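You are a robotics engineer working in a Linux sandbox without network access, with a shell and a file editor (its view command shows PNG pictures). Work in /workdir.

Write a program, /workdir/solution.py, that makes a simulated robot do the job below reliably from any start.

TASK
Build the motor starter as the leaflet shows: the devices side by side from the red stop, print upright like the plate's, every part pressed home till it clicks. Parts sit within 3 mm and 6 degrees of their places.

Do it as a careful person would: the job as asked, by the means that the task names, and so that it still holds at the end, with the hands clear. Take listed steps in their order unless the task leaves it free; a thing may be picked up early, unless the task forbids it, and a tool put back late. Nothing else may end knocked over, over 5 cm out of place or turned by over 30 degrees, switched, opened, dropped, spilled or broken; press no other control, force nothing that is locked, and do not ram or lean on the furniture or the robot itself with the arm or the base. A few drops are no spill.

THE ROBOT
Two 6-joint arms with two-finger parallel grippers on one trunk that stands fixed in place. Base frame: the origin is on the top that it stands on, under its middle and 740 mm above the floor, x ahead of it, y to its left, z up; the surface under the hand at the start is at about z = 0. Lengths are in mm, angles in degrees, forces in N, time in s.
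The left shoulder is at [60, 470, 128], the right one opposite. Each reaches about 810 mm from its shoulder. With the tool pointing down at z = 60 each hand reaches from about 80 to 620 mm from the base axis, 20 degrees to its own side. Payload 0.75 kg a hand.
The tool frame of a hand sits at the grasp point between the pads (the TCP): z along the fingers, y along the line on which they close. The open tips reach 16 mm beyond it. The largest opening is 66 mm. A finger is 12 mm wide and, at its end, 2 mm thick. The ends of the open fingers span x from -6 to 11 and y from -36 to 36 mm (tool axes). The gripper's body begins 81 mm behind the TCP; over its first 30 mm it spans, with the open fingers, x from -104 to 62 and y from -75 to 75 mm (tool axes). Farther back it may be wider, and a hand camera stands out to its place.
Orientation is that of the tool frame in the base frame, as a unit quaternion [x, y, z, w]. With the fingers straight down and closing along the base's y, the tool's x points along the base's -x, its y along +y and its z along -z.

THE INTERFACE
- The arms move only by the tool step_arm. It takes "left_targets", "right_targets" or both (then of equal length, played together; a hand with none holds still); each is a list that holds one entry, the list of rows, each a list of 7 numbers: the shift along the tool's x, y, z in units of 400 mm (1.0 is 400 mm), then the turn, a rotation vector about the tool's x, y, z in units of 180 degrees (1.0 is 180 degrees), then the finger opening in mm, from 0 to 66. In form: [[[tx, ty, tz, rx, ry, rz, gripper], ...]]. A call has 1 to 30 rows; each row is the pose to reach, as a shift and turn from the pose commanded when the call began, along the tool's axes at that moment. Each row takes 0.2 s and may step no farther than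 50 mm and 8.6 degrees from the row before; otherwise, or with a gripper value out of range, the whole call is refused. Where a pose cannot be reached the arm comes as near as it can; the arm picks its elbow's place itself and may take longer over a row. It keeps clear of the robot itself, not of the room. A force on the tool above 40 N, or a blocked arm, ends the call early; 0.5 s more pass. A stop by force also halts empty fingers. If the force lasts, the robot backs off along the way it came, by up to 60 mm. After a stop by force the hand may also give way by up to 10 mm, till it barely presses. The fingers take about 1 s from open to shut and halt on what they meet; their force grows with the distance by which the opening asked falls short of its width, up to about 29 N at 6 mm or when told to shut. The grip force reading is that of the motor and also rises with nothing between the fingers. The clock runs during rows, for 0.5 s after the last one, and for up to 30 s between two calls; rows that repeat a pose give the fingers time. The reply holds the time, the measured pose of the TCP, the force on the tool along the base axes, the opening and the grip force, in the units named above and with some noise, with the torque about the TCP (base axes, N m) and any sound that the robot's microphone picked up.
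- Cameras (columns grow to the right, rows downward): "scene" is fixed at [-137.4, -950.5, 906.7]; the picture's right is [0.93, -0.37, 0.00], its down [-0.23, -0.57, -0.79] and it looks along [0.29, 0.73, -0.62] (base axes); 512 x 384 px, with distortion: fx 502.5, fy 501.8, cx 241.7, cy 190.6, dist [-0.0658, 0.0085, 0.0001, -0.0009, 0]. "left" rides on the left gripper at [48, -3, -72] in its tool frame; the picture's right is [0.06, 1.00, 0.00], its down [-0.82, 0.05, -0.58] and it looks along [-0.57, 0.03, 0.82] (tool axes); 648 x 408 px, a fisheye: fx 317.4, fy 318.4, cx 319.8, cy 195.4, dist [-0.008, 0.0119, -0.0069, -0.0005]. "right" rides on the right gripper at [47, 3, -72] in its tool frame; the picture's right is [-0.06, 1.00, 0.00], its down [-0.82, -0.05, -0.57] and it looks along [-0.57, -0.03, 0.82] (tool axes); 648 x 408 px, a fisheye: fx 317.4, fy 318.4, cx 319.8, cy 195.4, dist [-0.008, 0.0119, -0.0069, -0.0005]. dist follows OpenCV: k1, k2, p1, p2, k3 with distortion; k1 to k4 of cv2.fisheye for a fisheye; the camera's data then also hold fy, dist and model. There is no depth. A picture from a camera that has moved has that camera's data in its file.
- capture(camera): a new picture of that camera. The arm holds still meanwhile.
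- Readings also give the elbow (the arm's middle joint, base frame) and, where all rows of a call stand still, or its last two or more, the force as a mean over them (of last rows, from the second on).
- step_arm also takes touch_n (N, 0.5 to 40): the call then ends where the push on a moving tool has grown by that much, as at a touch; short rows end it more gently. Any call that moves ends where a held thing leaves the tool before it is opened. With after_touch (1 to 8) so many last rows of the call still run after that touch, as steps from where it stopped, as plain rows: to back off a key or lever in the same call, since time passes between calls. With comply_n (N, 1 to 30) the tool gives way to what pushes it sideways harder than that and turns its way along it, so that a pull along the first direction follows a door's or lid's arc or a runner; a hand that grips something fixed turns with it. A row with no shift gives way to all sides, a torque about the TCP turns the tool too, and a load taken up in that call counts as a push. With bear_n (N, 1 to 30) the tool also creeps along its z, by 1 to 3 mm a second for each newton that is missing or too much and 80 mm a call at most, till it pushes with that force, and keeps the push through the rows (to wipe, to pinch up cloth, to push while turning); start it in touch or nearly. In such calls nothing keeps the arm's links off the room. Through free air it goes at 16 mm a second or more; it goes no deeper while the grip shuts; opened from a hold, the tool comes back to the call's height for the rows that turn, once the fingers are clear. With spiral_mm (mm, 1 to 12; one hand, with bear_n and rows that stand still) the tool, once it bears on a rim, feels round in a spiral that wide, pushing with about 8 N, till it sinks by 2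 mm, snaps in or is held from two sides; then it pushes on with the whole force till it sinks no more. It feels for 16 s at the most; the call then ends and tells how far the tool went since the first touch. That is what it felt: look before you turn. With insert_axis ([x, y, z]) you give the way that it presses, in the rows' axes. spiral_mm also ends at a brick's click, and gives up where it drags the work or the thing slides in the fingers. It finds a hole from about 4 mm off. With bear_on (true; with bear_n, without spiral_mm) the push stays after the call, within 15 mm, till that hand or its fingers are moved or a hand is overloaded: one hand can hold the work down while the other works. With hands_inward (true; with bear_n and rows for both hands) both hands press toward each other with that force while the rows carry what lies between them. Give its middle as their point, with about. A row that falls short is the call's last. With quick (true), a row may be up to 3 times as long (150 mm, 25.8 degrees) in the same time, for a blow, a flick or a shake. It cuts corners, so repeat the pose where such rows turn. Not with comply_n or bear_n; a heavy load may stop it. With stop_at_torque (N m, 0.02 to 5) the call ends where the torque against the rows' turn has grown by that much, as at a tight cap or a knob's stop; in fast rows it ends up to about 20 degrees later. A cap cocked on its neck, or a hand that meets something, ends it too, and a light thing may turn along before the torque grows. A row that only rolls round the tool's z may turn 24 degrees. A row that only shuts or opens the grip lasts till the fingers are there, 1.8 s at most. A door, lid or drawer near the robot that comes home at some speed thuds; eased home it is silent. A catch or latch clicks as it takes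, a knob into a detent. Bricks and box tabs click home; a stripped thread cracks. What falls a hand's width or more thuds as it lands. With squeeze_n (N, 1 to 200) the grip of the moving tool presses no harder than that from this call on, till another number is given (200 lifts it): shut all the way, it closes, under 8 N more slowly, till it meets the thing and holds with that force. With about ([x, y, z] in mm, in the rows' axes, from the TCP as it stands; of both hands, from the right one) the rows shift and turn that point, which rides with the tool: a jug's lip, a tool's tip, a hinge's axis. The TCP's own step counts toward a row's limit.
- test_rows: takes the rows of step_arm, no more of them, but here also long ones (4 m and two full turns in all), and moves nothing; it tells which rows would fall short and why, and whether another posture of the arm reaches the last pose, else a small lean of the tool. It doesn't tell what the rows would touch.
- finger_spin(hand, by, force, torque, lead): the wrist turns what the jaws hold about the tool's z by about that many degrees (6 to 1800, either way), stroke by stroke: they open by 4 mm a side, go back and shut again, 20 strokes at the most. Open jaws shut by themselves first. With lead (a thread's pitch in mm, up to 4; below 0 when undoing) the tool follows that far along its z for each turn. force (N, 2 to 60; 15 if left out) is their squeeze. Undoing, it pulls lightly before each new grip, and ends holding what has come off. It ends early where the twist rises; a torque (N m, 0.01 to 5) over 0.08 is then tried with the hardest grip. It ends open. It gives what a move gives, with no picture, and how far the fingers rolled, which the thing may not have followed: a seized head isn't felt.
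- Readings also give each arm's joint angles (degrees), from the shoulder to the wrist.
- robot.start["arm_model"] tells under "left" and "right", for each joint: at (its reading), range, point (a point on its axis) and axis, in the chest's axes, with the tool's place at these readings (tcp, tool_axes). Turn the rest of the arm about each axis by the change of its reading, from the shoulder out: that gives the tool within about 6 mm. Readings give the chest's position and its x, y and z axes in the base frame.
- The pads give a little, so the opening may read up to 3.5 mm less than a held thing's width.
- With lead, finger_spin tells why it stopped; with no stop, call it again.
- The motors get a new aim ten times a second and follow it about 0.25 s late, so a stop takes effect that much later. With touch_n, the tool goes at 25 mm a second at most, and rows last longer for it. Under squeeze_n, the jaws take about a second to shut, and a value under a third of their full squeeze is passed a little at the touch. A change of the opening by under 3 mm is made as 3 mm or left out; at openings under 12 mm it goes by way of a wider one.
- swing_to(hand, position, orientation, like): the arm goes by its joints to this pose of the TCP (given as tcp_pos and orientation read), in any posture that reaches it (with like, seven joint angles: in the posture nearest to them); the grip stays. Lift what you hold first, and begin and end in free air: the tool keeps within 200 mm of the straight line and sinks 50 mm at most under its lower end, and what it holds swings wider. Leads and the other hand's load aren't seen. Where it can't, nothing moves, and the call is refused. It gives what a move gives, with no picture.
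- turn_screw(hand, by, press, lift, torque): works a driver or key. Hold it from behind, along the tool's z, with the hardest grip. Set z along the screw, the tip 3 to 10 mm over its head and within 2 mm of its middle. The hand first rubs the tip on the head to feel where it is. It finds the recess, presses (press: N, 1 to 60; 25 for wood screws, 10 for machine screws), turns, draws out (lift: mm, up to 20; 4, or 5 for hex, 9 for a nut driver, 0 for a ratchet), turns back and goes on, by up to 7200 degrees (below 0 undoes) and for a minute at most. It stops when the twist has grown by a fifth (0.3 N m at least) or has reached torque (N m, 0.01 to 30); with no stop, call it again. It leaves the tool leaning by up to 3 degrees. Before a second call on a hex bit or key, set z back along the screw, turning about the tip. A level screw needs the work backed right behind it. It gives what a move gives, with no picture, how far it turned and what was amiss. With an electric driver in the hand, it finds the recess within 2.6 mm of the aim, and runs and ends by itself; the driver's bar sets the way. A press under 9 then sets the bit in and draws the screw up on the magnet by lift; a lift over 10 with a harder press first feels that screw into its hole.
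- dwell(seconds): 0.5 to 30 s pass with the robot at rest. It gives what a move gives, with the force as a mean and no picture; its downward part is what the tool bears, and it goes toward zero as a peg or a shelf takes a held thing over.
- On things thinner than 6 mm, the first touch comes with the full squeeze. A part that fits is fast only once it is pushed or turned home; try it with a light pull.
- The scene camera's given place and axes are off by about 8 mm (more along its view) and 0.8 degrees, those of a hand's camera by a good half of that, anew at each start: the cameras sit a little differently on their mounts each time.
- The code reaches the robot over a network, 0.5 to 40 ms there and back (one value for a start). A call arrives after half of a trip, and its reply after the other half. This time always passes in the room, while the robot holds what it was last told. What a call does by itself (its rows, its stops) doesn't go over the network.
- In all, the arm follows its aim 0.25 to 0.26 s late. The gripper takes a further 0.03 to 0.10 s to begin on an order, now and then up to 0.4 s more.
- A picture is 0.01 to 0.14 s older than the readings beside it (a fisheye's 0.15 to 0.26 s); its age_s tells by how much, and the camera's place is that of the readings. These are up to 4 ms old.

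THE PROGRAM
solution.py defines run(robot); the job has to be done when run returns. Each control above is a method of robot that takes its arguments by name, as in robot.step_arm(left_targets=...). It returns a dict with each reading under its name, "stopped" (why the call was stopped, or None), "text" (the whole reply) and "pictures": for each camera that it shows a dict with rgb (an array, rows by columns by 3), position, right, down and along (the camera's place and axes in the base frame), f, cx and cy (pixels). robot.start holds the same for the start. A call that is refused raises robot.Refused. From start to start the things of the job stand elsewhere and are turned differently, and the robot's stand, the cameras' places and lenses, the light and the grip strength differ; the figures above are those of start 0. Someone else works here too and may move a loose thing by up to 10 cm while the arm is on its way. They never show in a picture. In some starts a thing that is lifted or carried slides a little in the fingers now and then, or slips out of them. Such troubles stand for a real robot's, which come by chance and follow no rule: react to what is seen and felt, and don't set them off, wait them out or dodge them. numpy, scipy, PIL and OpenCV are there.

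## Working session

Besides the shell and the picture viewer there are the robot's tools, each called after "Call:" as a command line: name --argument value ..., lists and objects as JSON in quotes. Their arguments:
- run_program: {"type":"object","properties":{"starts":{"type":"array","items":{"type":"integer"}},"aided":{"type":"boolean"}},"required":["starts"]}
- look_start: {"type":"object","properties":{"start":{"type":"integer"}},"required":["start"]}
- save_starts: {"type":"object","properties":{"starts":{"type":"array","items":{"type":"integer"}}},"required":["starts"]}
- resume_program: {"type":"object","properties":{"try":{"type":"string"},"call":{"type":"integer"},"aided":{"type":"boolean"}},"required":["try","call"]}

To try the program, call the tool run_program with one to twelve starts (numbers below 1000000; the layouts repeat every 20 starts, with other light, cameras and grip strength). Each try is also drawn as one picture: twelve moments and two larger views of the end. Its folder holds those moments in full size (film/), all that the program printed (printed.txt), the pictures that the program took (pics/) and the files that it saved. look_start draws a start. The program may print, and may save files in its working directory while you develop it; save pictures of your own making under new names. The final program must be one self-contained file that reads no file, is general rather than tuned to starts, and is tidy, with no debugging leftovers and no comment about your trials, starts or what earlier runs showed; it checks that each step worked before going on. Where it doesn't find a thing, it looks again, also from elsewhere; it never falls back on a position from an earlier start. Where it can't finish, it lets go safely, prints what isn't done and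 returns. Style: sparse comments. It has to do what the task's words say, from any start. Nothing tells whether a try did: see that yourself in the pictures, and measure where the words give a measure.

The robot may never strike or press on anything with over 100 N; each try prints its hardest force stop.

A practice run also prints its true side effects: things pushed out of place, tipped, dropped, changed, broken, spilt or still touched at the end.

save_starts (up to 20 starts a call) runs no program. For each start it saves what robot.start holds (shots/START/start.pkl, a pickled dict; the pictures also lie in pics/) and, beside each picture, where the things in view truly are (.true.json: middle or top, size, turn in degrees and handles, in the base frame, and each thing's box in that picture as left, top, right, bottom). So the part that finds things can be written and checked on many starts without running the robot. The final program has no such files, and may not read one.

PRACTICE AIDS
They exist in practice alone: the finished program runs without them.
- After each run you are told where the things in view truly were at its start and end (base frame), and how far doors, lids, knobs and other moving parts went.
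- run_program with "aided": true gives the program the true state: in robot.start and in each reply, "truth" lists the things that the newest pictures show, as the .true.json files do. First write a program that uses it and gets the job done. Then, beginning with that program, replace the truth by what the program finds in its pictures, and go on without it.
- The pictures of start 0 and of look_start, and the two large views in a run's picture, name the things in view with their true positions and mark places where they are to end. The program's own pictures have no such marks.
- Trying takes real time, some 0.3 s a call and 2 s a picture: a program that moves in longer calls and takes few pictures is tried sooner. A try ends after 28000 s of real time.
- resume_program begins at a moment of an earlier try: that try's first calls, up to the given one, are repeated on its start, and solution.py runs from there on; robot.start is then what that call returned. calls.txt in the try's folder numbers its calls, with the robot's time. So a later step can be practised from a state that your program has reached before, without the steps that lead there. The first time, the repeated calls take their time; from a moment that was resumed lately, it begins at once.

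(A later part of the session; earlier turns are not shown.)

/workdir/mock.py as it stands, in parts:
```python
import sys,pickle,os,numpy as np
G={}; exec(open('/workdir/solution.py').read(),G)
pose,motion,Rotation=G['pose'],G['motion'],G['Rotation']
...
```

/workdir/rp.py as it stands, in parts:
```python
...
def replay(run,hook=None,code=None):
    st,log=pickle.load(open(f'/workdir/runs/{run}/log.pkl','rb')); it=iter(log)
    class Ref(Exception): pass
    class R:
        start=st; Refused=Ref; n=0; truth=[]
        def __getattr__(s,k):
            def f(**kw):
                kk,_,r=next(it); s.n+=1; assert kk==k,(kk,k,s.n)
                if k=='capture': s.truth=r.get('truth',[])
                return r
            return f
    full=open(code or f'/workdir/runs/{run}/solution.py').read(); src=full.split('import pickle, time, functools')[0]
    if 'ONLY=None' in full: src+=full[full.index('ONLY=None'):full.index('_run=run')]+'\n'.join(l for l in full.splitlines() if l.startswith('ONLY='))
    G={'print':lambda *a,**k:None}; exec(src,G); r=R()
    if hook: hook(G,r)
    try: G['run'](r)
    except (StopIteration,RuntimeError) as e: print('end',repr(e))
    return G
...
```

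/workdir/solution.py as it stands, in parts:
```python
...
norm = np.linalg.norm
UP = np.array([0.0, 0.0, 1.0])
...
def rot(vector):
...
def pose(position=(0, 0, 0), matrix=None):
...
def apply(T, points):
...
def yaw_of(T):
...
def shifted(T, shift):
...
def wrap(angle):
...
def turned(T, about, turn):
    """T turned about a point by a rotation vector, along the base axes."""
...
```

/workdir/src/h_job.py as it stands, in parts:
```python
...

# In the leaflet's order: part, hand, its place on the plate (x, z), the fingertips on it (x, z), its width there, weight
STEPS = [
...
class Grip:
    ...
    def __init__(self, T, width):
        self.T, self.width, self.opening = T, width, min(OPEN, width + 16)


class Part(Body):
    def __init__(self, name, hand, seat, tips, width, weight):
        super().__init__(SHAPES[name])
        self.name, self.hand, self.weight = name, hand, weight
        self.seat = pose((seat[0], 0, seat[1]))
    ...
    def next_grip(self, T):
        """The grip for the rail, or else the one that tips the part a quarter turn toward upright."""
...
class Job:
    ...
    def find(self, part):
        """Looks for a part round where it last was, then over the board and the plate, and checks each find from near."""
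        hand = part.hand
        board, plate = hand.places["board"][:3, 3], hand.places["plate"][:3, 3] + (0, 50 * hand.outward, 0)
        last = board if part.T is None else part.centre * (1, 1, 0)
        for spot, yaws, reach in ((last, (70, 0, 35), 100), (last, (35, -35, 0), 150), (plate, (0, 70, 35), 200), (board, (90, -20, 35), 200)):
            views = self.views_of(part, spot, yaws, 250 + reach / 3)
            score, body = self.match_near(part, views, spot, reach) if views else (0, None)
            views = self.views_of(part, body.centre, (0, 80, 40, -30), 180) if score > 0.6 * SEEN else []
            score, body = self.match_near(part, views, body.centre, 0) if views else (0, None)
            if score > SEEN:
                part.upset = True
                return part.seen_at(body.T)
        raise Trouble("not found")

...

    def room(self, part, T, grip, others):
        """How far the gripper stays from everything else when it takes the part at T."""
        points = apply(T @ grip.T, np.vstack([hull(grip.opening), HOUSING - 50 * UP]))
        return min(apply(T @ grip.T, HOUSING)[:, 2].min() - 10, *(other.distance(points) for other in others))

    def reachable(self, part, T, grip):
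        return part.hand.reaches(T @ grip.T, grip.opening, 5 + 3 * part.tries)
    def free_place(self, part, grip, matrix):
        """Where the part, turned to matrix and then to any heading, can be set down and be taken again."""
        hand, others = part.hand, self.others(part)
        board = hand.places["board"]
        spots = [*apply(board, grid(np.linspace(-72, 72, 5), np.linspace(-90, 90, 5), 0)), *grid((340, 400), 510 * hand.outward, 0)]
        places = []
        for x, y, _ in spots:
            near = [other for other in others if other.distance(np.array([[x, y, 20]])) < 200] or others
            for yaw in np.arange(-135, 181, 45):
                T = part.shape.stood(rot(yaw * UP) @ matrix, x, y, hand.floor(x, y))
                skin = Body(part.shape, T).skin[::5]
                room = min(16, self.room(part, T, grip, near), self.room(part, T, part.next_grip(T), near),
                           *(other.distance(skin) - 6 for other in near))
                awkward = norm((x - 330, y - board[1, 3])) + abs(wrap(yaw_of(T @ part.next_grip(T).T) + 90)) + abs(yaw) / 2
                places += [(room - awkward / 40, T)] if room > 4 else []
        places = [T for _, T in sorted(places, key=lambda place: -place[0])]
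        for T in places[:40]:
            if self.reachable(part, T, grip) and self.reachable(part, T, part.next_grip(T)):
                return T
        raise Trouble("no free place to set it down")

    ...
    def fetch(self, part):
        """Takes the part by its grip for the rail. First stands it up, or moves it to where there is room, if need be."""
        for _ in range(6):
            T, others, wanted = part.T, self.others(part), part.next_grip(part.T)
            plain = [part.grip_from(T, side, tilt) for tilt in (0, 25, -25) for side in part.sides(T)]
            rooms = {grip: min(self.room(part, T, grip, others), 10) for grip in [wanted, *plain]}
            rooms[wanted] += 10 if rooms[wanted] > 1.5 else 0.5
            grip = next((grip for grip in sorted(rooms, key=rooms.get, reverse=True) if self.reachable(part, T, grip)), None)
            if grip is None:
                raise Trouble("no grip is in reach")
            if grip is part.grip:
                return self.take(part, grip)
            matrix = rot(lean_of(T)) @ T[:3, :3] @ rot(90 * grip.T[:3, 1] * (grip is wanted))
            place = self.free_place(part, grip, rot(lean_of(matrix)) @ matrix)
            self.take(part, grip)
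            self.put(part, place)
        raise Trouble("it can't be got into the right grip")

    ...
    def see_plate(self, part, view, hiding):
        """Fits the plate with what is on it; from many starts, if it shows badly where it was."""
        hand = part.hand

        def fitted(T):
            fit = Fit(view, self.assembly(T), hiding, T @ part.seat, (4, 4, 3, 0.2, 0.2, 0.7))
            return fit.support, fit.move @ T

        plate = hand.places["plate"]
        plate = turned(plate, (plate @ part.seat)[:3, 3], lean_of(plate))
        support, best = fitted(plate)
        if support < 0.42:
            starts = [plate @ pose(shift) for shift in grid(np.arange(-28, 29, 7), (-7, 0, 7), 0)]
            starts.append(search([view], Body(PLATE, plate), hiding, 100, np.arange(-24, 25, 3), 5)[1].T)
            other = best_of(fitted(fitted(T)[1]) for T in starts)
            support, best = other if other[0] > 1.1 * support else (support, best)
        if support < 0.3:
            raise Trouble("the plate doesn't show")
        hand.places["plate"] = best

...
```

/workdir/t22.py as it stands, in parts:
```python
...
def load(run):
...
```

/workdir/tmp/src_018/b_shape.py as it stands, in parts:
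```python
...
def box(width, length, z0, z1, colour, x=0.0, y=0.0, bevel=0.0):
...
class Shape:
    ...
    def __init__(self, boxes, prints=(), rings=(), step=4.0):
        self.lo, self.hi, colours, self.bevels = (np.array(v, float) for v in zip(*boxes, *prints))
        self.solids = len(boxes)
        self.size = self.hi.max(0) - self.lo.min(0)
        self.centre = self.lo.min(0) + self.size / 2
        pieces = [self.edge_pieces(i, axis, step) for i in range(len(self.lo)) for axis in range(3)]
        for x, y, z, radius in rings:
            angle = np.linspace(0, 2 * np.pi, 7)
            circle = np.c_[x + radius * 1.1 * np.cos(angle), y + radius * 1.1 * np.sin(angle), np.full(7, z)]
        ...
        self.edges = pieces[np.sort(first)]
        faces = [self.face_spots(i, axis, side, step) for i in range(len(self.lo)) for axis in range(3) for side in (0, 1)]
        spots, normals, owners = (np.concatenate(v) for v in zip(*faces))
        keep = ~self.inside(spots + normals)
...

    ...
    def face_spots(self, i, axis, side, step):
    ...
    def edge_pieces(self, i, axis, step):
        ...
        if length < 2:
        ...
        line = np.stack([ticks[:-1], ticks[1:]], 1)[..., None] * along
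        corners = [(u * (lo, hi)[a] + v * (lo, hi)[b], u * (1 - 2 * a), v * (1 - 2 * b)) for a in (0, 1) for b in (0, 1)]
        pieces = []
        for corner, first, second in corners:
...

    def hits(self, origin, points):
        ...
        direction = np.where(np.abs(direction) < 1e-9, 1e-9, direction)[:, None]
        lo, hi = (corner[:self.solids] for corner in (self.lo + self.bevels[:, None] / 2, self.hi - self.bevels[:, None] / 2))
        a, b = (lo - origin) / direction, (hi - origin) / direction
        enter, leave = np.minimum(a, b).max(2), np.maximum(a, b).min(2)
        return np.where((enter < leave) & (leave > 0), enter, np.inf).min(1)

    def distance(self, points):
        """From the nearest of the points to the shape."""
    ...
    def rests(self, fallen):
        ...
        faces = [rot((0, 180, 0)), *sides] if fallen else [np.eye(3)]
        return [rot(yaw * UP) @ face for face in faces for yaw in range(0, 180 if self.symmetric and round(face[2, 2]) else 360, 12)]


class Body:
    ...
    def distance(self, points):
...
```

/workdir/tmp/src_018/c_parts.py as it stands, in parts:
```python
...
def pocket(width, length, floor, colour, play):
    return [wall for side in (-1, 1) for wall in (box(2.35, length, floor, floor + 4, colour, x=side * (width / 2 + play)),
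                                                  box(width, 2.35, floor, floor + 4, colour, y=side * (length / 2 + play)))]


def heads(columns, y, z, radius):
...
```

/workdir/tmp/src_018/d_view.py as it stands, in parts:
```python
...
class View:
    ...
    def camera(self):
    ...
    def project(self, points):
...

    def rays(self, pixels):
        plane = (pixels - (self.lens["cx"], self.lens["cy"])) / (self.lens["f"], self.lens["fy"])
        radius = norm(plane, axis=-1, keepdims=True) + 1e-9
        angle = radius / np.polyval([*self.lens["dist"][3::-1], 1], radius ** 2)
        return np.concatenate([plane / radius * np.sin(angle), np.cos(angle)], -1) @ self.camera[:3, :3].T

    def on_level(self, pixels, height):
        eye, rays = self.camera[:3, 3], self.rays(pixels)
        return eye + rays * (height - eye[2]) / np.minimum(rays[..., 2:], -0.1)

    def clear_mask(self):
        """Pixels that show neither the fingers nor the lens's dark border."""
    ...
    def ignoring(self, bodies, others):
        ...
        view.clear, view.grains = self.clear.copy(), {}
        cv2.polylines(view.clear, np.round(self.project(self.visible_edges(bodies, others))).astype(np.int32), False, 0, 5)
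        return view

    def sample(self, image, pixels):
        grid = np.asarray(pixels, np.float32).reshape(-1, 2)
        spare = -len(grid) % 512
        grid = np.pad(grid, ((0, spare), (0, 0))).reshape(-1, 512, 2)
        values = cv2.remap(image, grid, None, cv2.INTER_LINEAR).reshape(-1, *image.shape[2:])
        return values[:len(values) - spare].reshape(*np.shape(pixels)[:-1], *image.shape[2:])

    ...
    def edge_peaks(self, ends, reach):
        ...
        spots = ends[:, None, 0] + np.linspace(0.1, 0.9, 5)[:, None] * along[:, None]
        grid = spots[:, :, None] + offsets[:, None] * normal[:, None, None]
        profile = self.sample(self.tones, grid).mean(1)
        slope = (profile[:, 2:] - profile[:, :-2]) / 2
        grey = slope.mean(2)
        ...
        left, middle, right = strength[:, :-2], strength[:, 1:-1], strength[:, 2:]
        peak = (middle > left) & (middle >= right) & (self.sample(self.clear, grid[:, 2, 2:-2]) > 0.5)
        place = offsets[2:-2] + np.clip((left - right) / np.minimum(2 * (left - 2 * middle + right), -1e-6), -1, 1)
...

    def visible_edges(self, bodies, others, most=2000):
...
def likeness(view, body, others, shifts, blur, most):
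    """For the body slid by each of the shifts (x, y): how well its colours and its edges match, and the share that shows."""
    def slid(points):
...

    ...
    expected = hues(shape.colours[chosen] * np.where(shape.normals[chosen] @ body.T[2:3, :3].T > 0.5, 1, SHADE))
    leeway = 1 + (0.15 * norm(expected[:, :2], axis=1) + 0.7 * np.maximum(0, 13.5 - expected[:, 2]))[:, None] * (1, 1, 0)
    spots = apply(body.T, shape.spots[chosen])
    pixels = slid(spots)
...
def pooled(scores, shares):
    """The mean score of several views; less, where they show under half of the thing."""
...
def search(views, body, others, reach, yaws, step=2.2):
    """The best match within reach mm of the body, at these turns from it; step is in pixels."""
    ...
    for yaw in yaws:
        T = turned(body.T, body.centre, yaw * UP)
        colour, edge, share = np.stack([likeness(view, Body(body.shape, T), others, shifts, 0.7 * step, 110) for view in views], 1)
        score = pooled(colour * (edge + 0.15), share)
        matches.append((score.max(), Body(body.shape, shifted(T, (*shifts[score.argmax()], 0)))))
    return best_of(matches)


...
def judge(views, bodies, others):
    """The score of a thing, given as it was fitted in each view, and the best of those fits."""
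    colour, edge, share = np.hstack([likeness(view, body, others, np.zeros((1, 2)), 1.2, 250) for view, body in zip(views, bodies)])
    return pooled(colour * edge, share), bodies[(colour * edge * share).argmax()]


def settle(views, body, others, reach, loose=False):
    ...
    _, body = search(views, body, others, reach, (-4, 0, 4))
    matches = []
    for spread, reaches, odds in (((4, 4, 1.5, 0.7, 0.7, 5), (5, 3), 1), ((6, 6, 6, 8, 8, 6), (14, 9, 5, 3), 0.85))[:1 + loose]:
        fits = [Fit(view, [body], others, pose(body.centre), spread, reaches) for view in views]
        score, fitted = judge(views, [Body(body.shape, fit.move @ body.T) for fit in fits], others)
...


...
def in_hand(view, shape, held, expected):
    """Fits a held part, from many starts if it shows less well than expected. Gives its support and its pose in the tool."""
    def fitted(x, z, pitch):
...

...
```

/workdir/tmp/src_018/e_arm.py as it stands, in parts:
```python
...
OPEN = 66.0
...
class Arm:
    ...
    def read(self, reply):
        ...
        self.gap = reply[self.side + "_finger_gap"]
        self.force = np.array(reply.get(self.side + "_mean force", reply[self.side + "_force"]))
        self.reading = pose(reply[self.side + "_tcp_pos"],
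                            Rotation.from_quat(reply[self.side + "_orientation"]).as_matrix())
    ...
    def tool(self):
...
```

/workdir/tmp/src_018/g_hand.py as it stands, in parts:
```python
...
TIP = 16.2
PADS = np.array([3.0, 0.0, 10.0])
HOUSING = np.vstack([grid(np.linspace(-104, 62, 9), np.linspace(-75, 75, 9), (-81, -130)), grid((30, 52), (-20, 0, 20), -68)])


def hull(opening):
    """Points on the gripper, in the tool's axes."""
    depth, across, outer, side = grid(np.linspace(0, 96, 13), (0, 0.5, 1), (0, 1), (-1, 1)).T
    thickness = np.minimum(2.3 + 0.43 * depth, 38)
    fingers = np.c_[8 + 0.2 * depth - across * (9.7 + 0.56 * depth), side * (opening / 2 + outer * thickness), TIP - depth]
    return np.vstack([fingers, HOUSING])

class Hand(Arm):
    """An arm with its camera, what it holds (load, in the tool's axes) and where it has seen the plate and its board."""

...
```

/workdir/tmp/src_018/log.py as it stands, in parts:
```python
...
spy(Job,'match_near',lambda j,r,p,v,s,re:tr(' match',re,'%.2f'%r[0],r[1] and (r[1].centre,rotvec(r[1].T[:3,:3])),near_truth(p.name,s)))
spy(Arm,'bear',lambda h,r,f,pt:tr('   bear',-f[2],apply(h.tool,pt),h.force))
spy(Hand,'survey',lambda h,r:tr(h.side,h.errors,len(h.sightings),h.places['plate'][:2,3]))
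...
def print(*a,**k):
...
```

```bash
cd /workdir && cp -r src tmp/src_019 && python3 - <<'E'
def sub(p,pairs):
    s=open(p).read()
    for a,b in pairs:
        assert a in s,(p,a)
        s=s.replace(a,b)
    open(p,'w').write(s)
sub('src/b_shape.py',[
('''        faces = [self.face_spots(i, axis, side, step) for i in range(len(self.lo)) for axis in range(3) for side in (0, 1)]
''','''        faces = [self.face_spots(i, axis, side, step) for i, axis, side in np.ndindex(len(self.lo), 3, 2)]
'''),
('''        corners = [(u * (lo, hi)[a] + v * (lo, hi)[b], u * (1 - 2 * a), v * (1 - 2 * b)) for a in (0, 1) for b in (0, 1)]
''','''        corners = [(u * (lo, hi)[a] + v * (lo, hi)[b], u * (1 - 2 * a), v * (1 - 2 * b)) for a, b in np.ndindex(2, 2)]
'''),
('''        lo, hi = (corner[:self.solids] for corner in (self.lo + self.bevels[:, None] / 2, self.hi - self.bevels[:, None] / 2))
        a, b = (lo - origin) / direction, (hi - origin) / direction
''','''        inset = self.bevels[:self.solids, None] / 2
        a, b = (self.lo[:self.solids] + inset - origin) / direction, (self.hi[:self.solids] - inset - origin) / direction
'''.replace('''        a, b = (self.lo[:self.solids] + inset - origin) / direction, (self.hi[:self.solids] - inset - origin) / direction
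''','''        lo, hi = self.lo[:self.solids] + inset, self.hi[:self.solids] - inset
        a, b = (lo - origin) / direction, (hi - origin) / direction
''')),
('''        return [rot(yaw * UP) @ face for face in faces for yaw in range(0, 180 if self.symmetric and round(face[2, 2]) else 360, 12)]
''','''        return [rot(yaw * UP) @ face for face in faces
                for yaw in range(0, 180 if self.symmetric and round(face[2, 2]) else 360, 12)]
'''),
])
sub('src/c_parts.py',[
('''    return [wall for side in (-1, 1) for wall in (box(2.35, length, floor, floor + 4, colour, x=side * (width / 2 + play)),
                                                  box(width, 2.35, floor, floor + 4, colour, y=side * (length / 2 + play)))]
''','''    return [wall for side in (-1, 1)
            for wall in (box(2.35, length, floor, floor + 4, colour, x=side * (width / 2 + play)),
                         box(width, 2.35, floor, floor + 4, colour, y=side * (length / 2 + play)))]
''')])
sub('src/d_view.py',[
('''    def on_level(self, pixels, height):
        eye, rays = self.camera[:3, 3], self.rays(pixels)
        return eye + rays * (height - eye[2]) / np.minimum(rays[..., 2:], -0.1)

''',''),
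('''    def rays(self, pixels):
        plane = (pixels - (self.lens["cx"], self.lens["cy"])) / (self.lens["f"], self.lens["fy"])
        radius = norm(plane, axis=-1, keepdims=True) + 1e-9
        angle = radius / np.polyval([*self.lens["dist"][3::-1], 1], radius ** 2)
        return np.concatenate([plane / radius * np.sin(angle), np.cos(angle)], -1) @ self.camera[:3, :3].T

''',''),
('''        cv2.polylines(view.clear, np.round(self.project(self.visible_edges(bodies, others))).astype(np.int32), False, 0, 5)
''','''        lines = self.project(self.visible_edges(bodies, others))
        cv2.polylines(view.clear, np.round(lines).astype(np.int32), False, 0, 5)
'''),
('''        grid = np.asarray(pixels, np.float32).reshape(-1, 2)
        spare = -len(grid) % 512
        grid = np.pad(grid, ((0, spare), (0, 0))).reshape(-1, 512, 2)
        values = cv2.remap(image, grid, None, cv2.INTER_LINEAR).reshape(-1, *image.shape[2:])
''','''        places = np.asarray(pixels, np.float32).reshape(-1, 2)
        spare = -len(places) % 512
        places = np.pad(places, ((0, spare), (0, 0))).reshape(-1, 512, 2)
        values = cv2.remap(image, places, None, cv2.INTER_LINEAR).reshape(-1, *image.shape[2:])
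'''),
('''        grid = spots[:, :, None] + offsets[:, None] * normal[:, None, None]
        profile = self.sample(self.tones, grid).mean(1)
''','''        combs = spots[:, :, None] + offsets[:, None] * normal[:, None, None]
        profile = self.sample(self.tones, combs).mean(1)
'''),
('self.sample(self.clear, grid[:, 2, 2:-2])','self.sample(self.clear, combs[:, 2, 2:-2])'),
('''"""For the body slid by each of the shifts (x, y): how well its colours and its edges match, and the share that shows."""''',
 '''"""For the body slid by each shift (x, y): how well its colours and its edges match, and the share that shows."""'''),
('''    leeway = 1 + (0.15 * norm(expected[:, :2], axis=1) + 0.7 * np.maximum(0, 13.5 - expected[:, 2]))[:, None] * (1, 1, 0)
''','''    vivid, dark = norm(expected[:, :2], axis=1), np.maximum(0, 13.5 - expected[:, 2])
    leeway = 1 + (0.15 * vivid + 0.7 * dark)[:, None] * (1, 1, 0)
'''),
('''        T = turned(body.T, body.centre, yaw * UP)
        colour, edge, share = np.stack([likeness(view, Body(body.shape, T), others, shifts, 0.7 * step, 110) for view in views], 1)
        score = pooled(colour * (edge + 0.15), share)
        matches.append((score.max(), Body(body.shape, shifted(T, (*shifts[score.argmax()], 0)))))
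''','''        guess = Body(body.shape, turned(body.T, body.centre, yaw * UP))
        colour, edge, share = np.stack([likeness(view, guess, others, shifts, 0.7 * step, 110) for view in views], 1)
        score = pooled(colour * (edge + 0.15), share)
        matches.append((score.max(), Body(body.shape, shifted(guess.T, (*shifts[score.argmax()], 0)))))
'''),
('''    colour, edge, share = np.hstack([likeness(view, body, others, np.zeros((1, 2)), 1.2, 250) for view, body in zip(views, bodies)])
''','''    colour, edge, share = np.hstack([likeness(view, body, others, np.zeros((1, 2)), 1.2, 250)
                                     for view, body in zip(views, bodies)])
'''),
('''    matches = []
    for spread, reaches, odds in (((4, 4, 1.5, 0.7, 0.7, 5), (5, 3), 1), ((6, 6, 6, 8, 8, 6), (14, 9, 5, 3), 0.85))[:1 + loose]:
''','''    standing, leaning = ((4, 4, 1.5, 0.7, 0.7, 5), (5, 3), 1), ((6, 6, 6, 8, 8, 6), (14, 9, 5, 3), 0.85)
    matches = []
    for spread, reaches, odds in (standing, leaning) if loose else (standing,):
'''),
('''"""Fits a held part, from many starts if it shows less well than expected. Gives its support and its pose in the tool."""''',
 '''"""Fits a held part, from many guesses if it shows badly. Gives its support and its pose in the tool."""'''),
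])
sub('src/e_arm.py',[
('''        self.force = np.array(reply.get(self.side + "_mean force", reply[self.side + "_force"]))
''','')])
sub('src/g_hand.py',[
('''HOUSING = np.vstack([grid(np.linspace(-104, 62, 9), np.linspace(-75, 75, 9), (-81, -130)), grid((30, 52), (-20, 0, 20), -68)])
''','''HOUSING = np.vstack([grid(np.linspace(-104, 62, 9), np.linspace(-75, 75, 9), (-81, -130)),
                     grid((30, 52), (-20, 0, 20), -68)])
'''),
('''    thickness = np.minimum(2.3 + 0.43 * depth, 38)
    fingers = np.c_[8 + 0.2 * depth - across * (9.7 + 0.56 * depth), side * (opening / 2 + outer * thickness), TIP - depth]
''','''    width, thickness = 9.7 + 0.56 * depth, np.minimum(2.3 + 0.43 * depth, 38)
    fingers = np.c_[8 + 0.2 * depth - across * width, side * (opening / 2 + outer * thickness), TIP - depth]
'''),
('''"""An arm with its camera, what it holds (load, in the tool's axes) and where it has seen the plate and its board."""''',
 '''"""An arm with its camera, its load (in the tool's axes) and the places where it has seen the plate and its board."""'''.replace("and the places where it has seen","and where it has seen")),
])
sub('src/h_job.py',[
("# In the leaflet's order: part, hand, its place on the plate (x, z), the fingertips on it (x, z), its width there, weight",
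 "# In the leaflet's order: part, hand, seat on the plate (x, z), fingertips on the part (x, z), width there, weight"),
('''"""Looks for a part round where it last was, then over the board and the plate, and checks each find from near."""''',
 '''"""Looks round where the part last was, then over the plate and the board, and checks each find from near."""'''),
('''        for spot, yaws, reach in ((last, (70, 0, 35), 100), (last, (35, -35, 0), 150), (plate, (0, 70, 35), 200), (board, (90, -20, 35), 200)):
''','''        for spot, yaws, reach in ((last, (70, 0, 35), 100), (last, (35, -35, 0), 150),
                                  (plate, (0, 70, 35), 200), (board, (90, -20, 35), 200)):
'''),
('''    def room(self, part, T, grip, others):
        """How far the gripper stays from everything else when it takes the part at T."""
        points = apply(T @ grip.T, np.vstack([hull(grip.opening), HOUSING - 50 * UP]))
        return min(apply(T @ grip.T, HOUSING)[:, 2].min() - 10, *(other.distance(points) for other in others))

''',''),
('''        self.T, self.width, self.opening = T, width, min(OPEN, width + 16)
''','''        self.T, self.width, self.opening = T, width, min(OPEN, width + 16)

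    def room(self, T, others):
        """How far the gripper stays from everything else when it takes a part that stands at T."""
        points = apply(T @ self.T, np.vstack([hull(self.opening), HOUSING - 50 * UP]))
        return min(apply(T @ self.T, HOUSING)[:, 2].min() - 10, *(other.distance(points) for other in others))
'''),
('''        spots = [*apply(board, grid(np.linspace(-72, 72, 5), np.linspace(-90, 90, 5), 0)), *grid((340, 400), 510 * hand.outward, 0)]
''','''        spots = [*apply(board, grid(np.linspace(-72, 72, 5), np.linspace(-90, 90, 5), 0)),
                 *grid((340, 400), 510 * hand.outward, 0)]
'''),
('''                room = min(16, self.room(part, T, grip, near), self.room(part, T, part.next_grip(T), near),
                           *(other.distance(skin) - 6 for other in near))
                awkward = norm((x - 330, y - board[1, 3])) + abs(wrap(yaw_of(T @ part.next_grip(T).T) + 90)) + abs(yaw) / 2
''','''                again = part.next_grip(T)
                room = min(16, grip.room(T, near), again.room(T, near), *(other.distance(skin) - 6 for other in near))
                awkward = norm((x - 330, y - board[1, 3])) + abs(wrap(yaw_of(T @ again.T) + 90)) + abs(yaw) / 2
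'''),
('''"""Takes the part by its grip for the rail. First stands it up, or moves it to where there is room, if need be."""''',
 '''"""Takes the part by its grip for the rail; if need be, first stands it up or moves it to where there is room."""'''.replace("to where there is room","where there is room")),
('min(self.room(part, T, grip, others), 10)','min(grip.room(T, others), 10)'),
('''            grip = next((grip for grip in sorted(rooms, key=rooms.get, reverse=True) if self.reachable(part, T, grip)), None)
''','''            ranked = sorted(rooms, key=rooms.get, reverse=True)
            grip = next((grip for grip in ranked if self.reachable(part, T, grip)), None)
'''),
('"""Fits the plate with what is on it; from many starts, if it shows badly where it was."""','"""Fits the plate with what is on it; from many guesses, if it shows badly where it was."""'),
('starts = [plate @ pose(shift)','guesses = [plate @ pose(shift)'),
('starts.append(search(','guesses.append(search('),
('for T in starts)','for T in guesses)'),
])
sub('src/log.py',[("apply(h.tool,pt),h.force))","apply(h.tool,pt),SP.log[-1][2].get(h.side+'_mean force')))")])
E
./mk.sh src/[a-h]_*.py; awk 'length>120{print FILENAME": "FNR": "length}' solution.py
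cat > reg.py <<'E'
import sys,pickle,numpy as np
run=sys.argv[1]
st,log=pickle.load(open(f'/workdir/runs/{run}/log.pkl','rb')); it=iter(log)
class Ref(Exception): pass
class R:
    start=st; Refused=Ref; n=0; worst=0
    def __getattr__(s,k):
        def f(**kw):
            kk,kw0,r=next(it); s.n+=1; assert kk==k,(kk,k,s.n)
            for a in kw:
                if a.endswith('targets'):
                    assert np.shape(kw[a])==np.shape(kw0[a]),s.n
                    s.worst=max(s.worst,np.abs(np.subtract(kw[a],kw0[a])).max())
            return r
        return f
G={}; exec(open('/workdir/solution.py').read(),G); r=R(); G['run'](r); print(run,r.n,len(log),r.worst)
E
nproc; export OMP_NUM_THREADS=1 OPENBLAS_NUM_THREADS=1; for r in 019_start35 019_start43 018_start20; do python3 reg.py $r > tmp/reg_$r.txt 2>&1 & done; wait; tail -n 3 tmp/reg_*.txt
```

```text
2
==> tmp/reg_018_start20.txt <==
relay: it isn't where it was
Every part has clicked home and was seen in its place.
018_start20 436 436 0

==> tmp/reg_019_start35.txt <==
earth terminal: stopped in row 5 (right hand): the held thing left the tool; the commanded pose is now the measured one
Every part has clicked home and was seen in its place.
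019_start35 472 472 0

==> tmp/reg_019_start43.txt <==
circuit breaker: it doesn't show in its place
Every part has clicked home and was seen in its place.
019_start43 451 451 0
```

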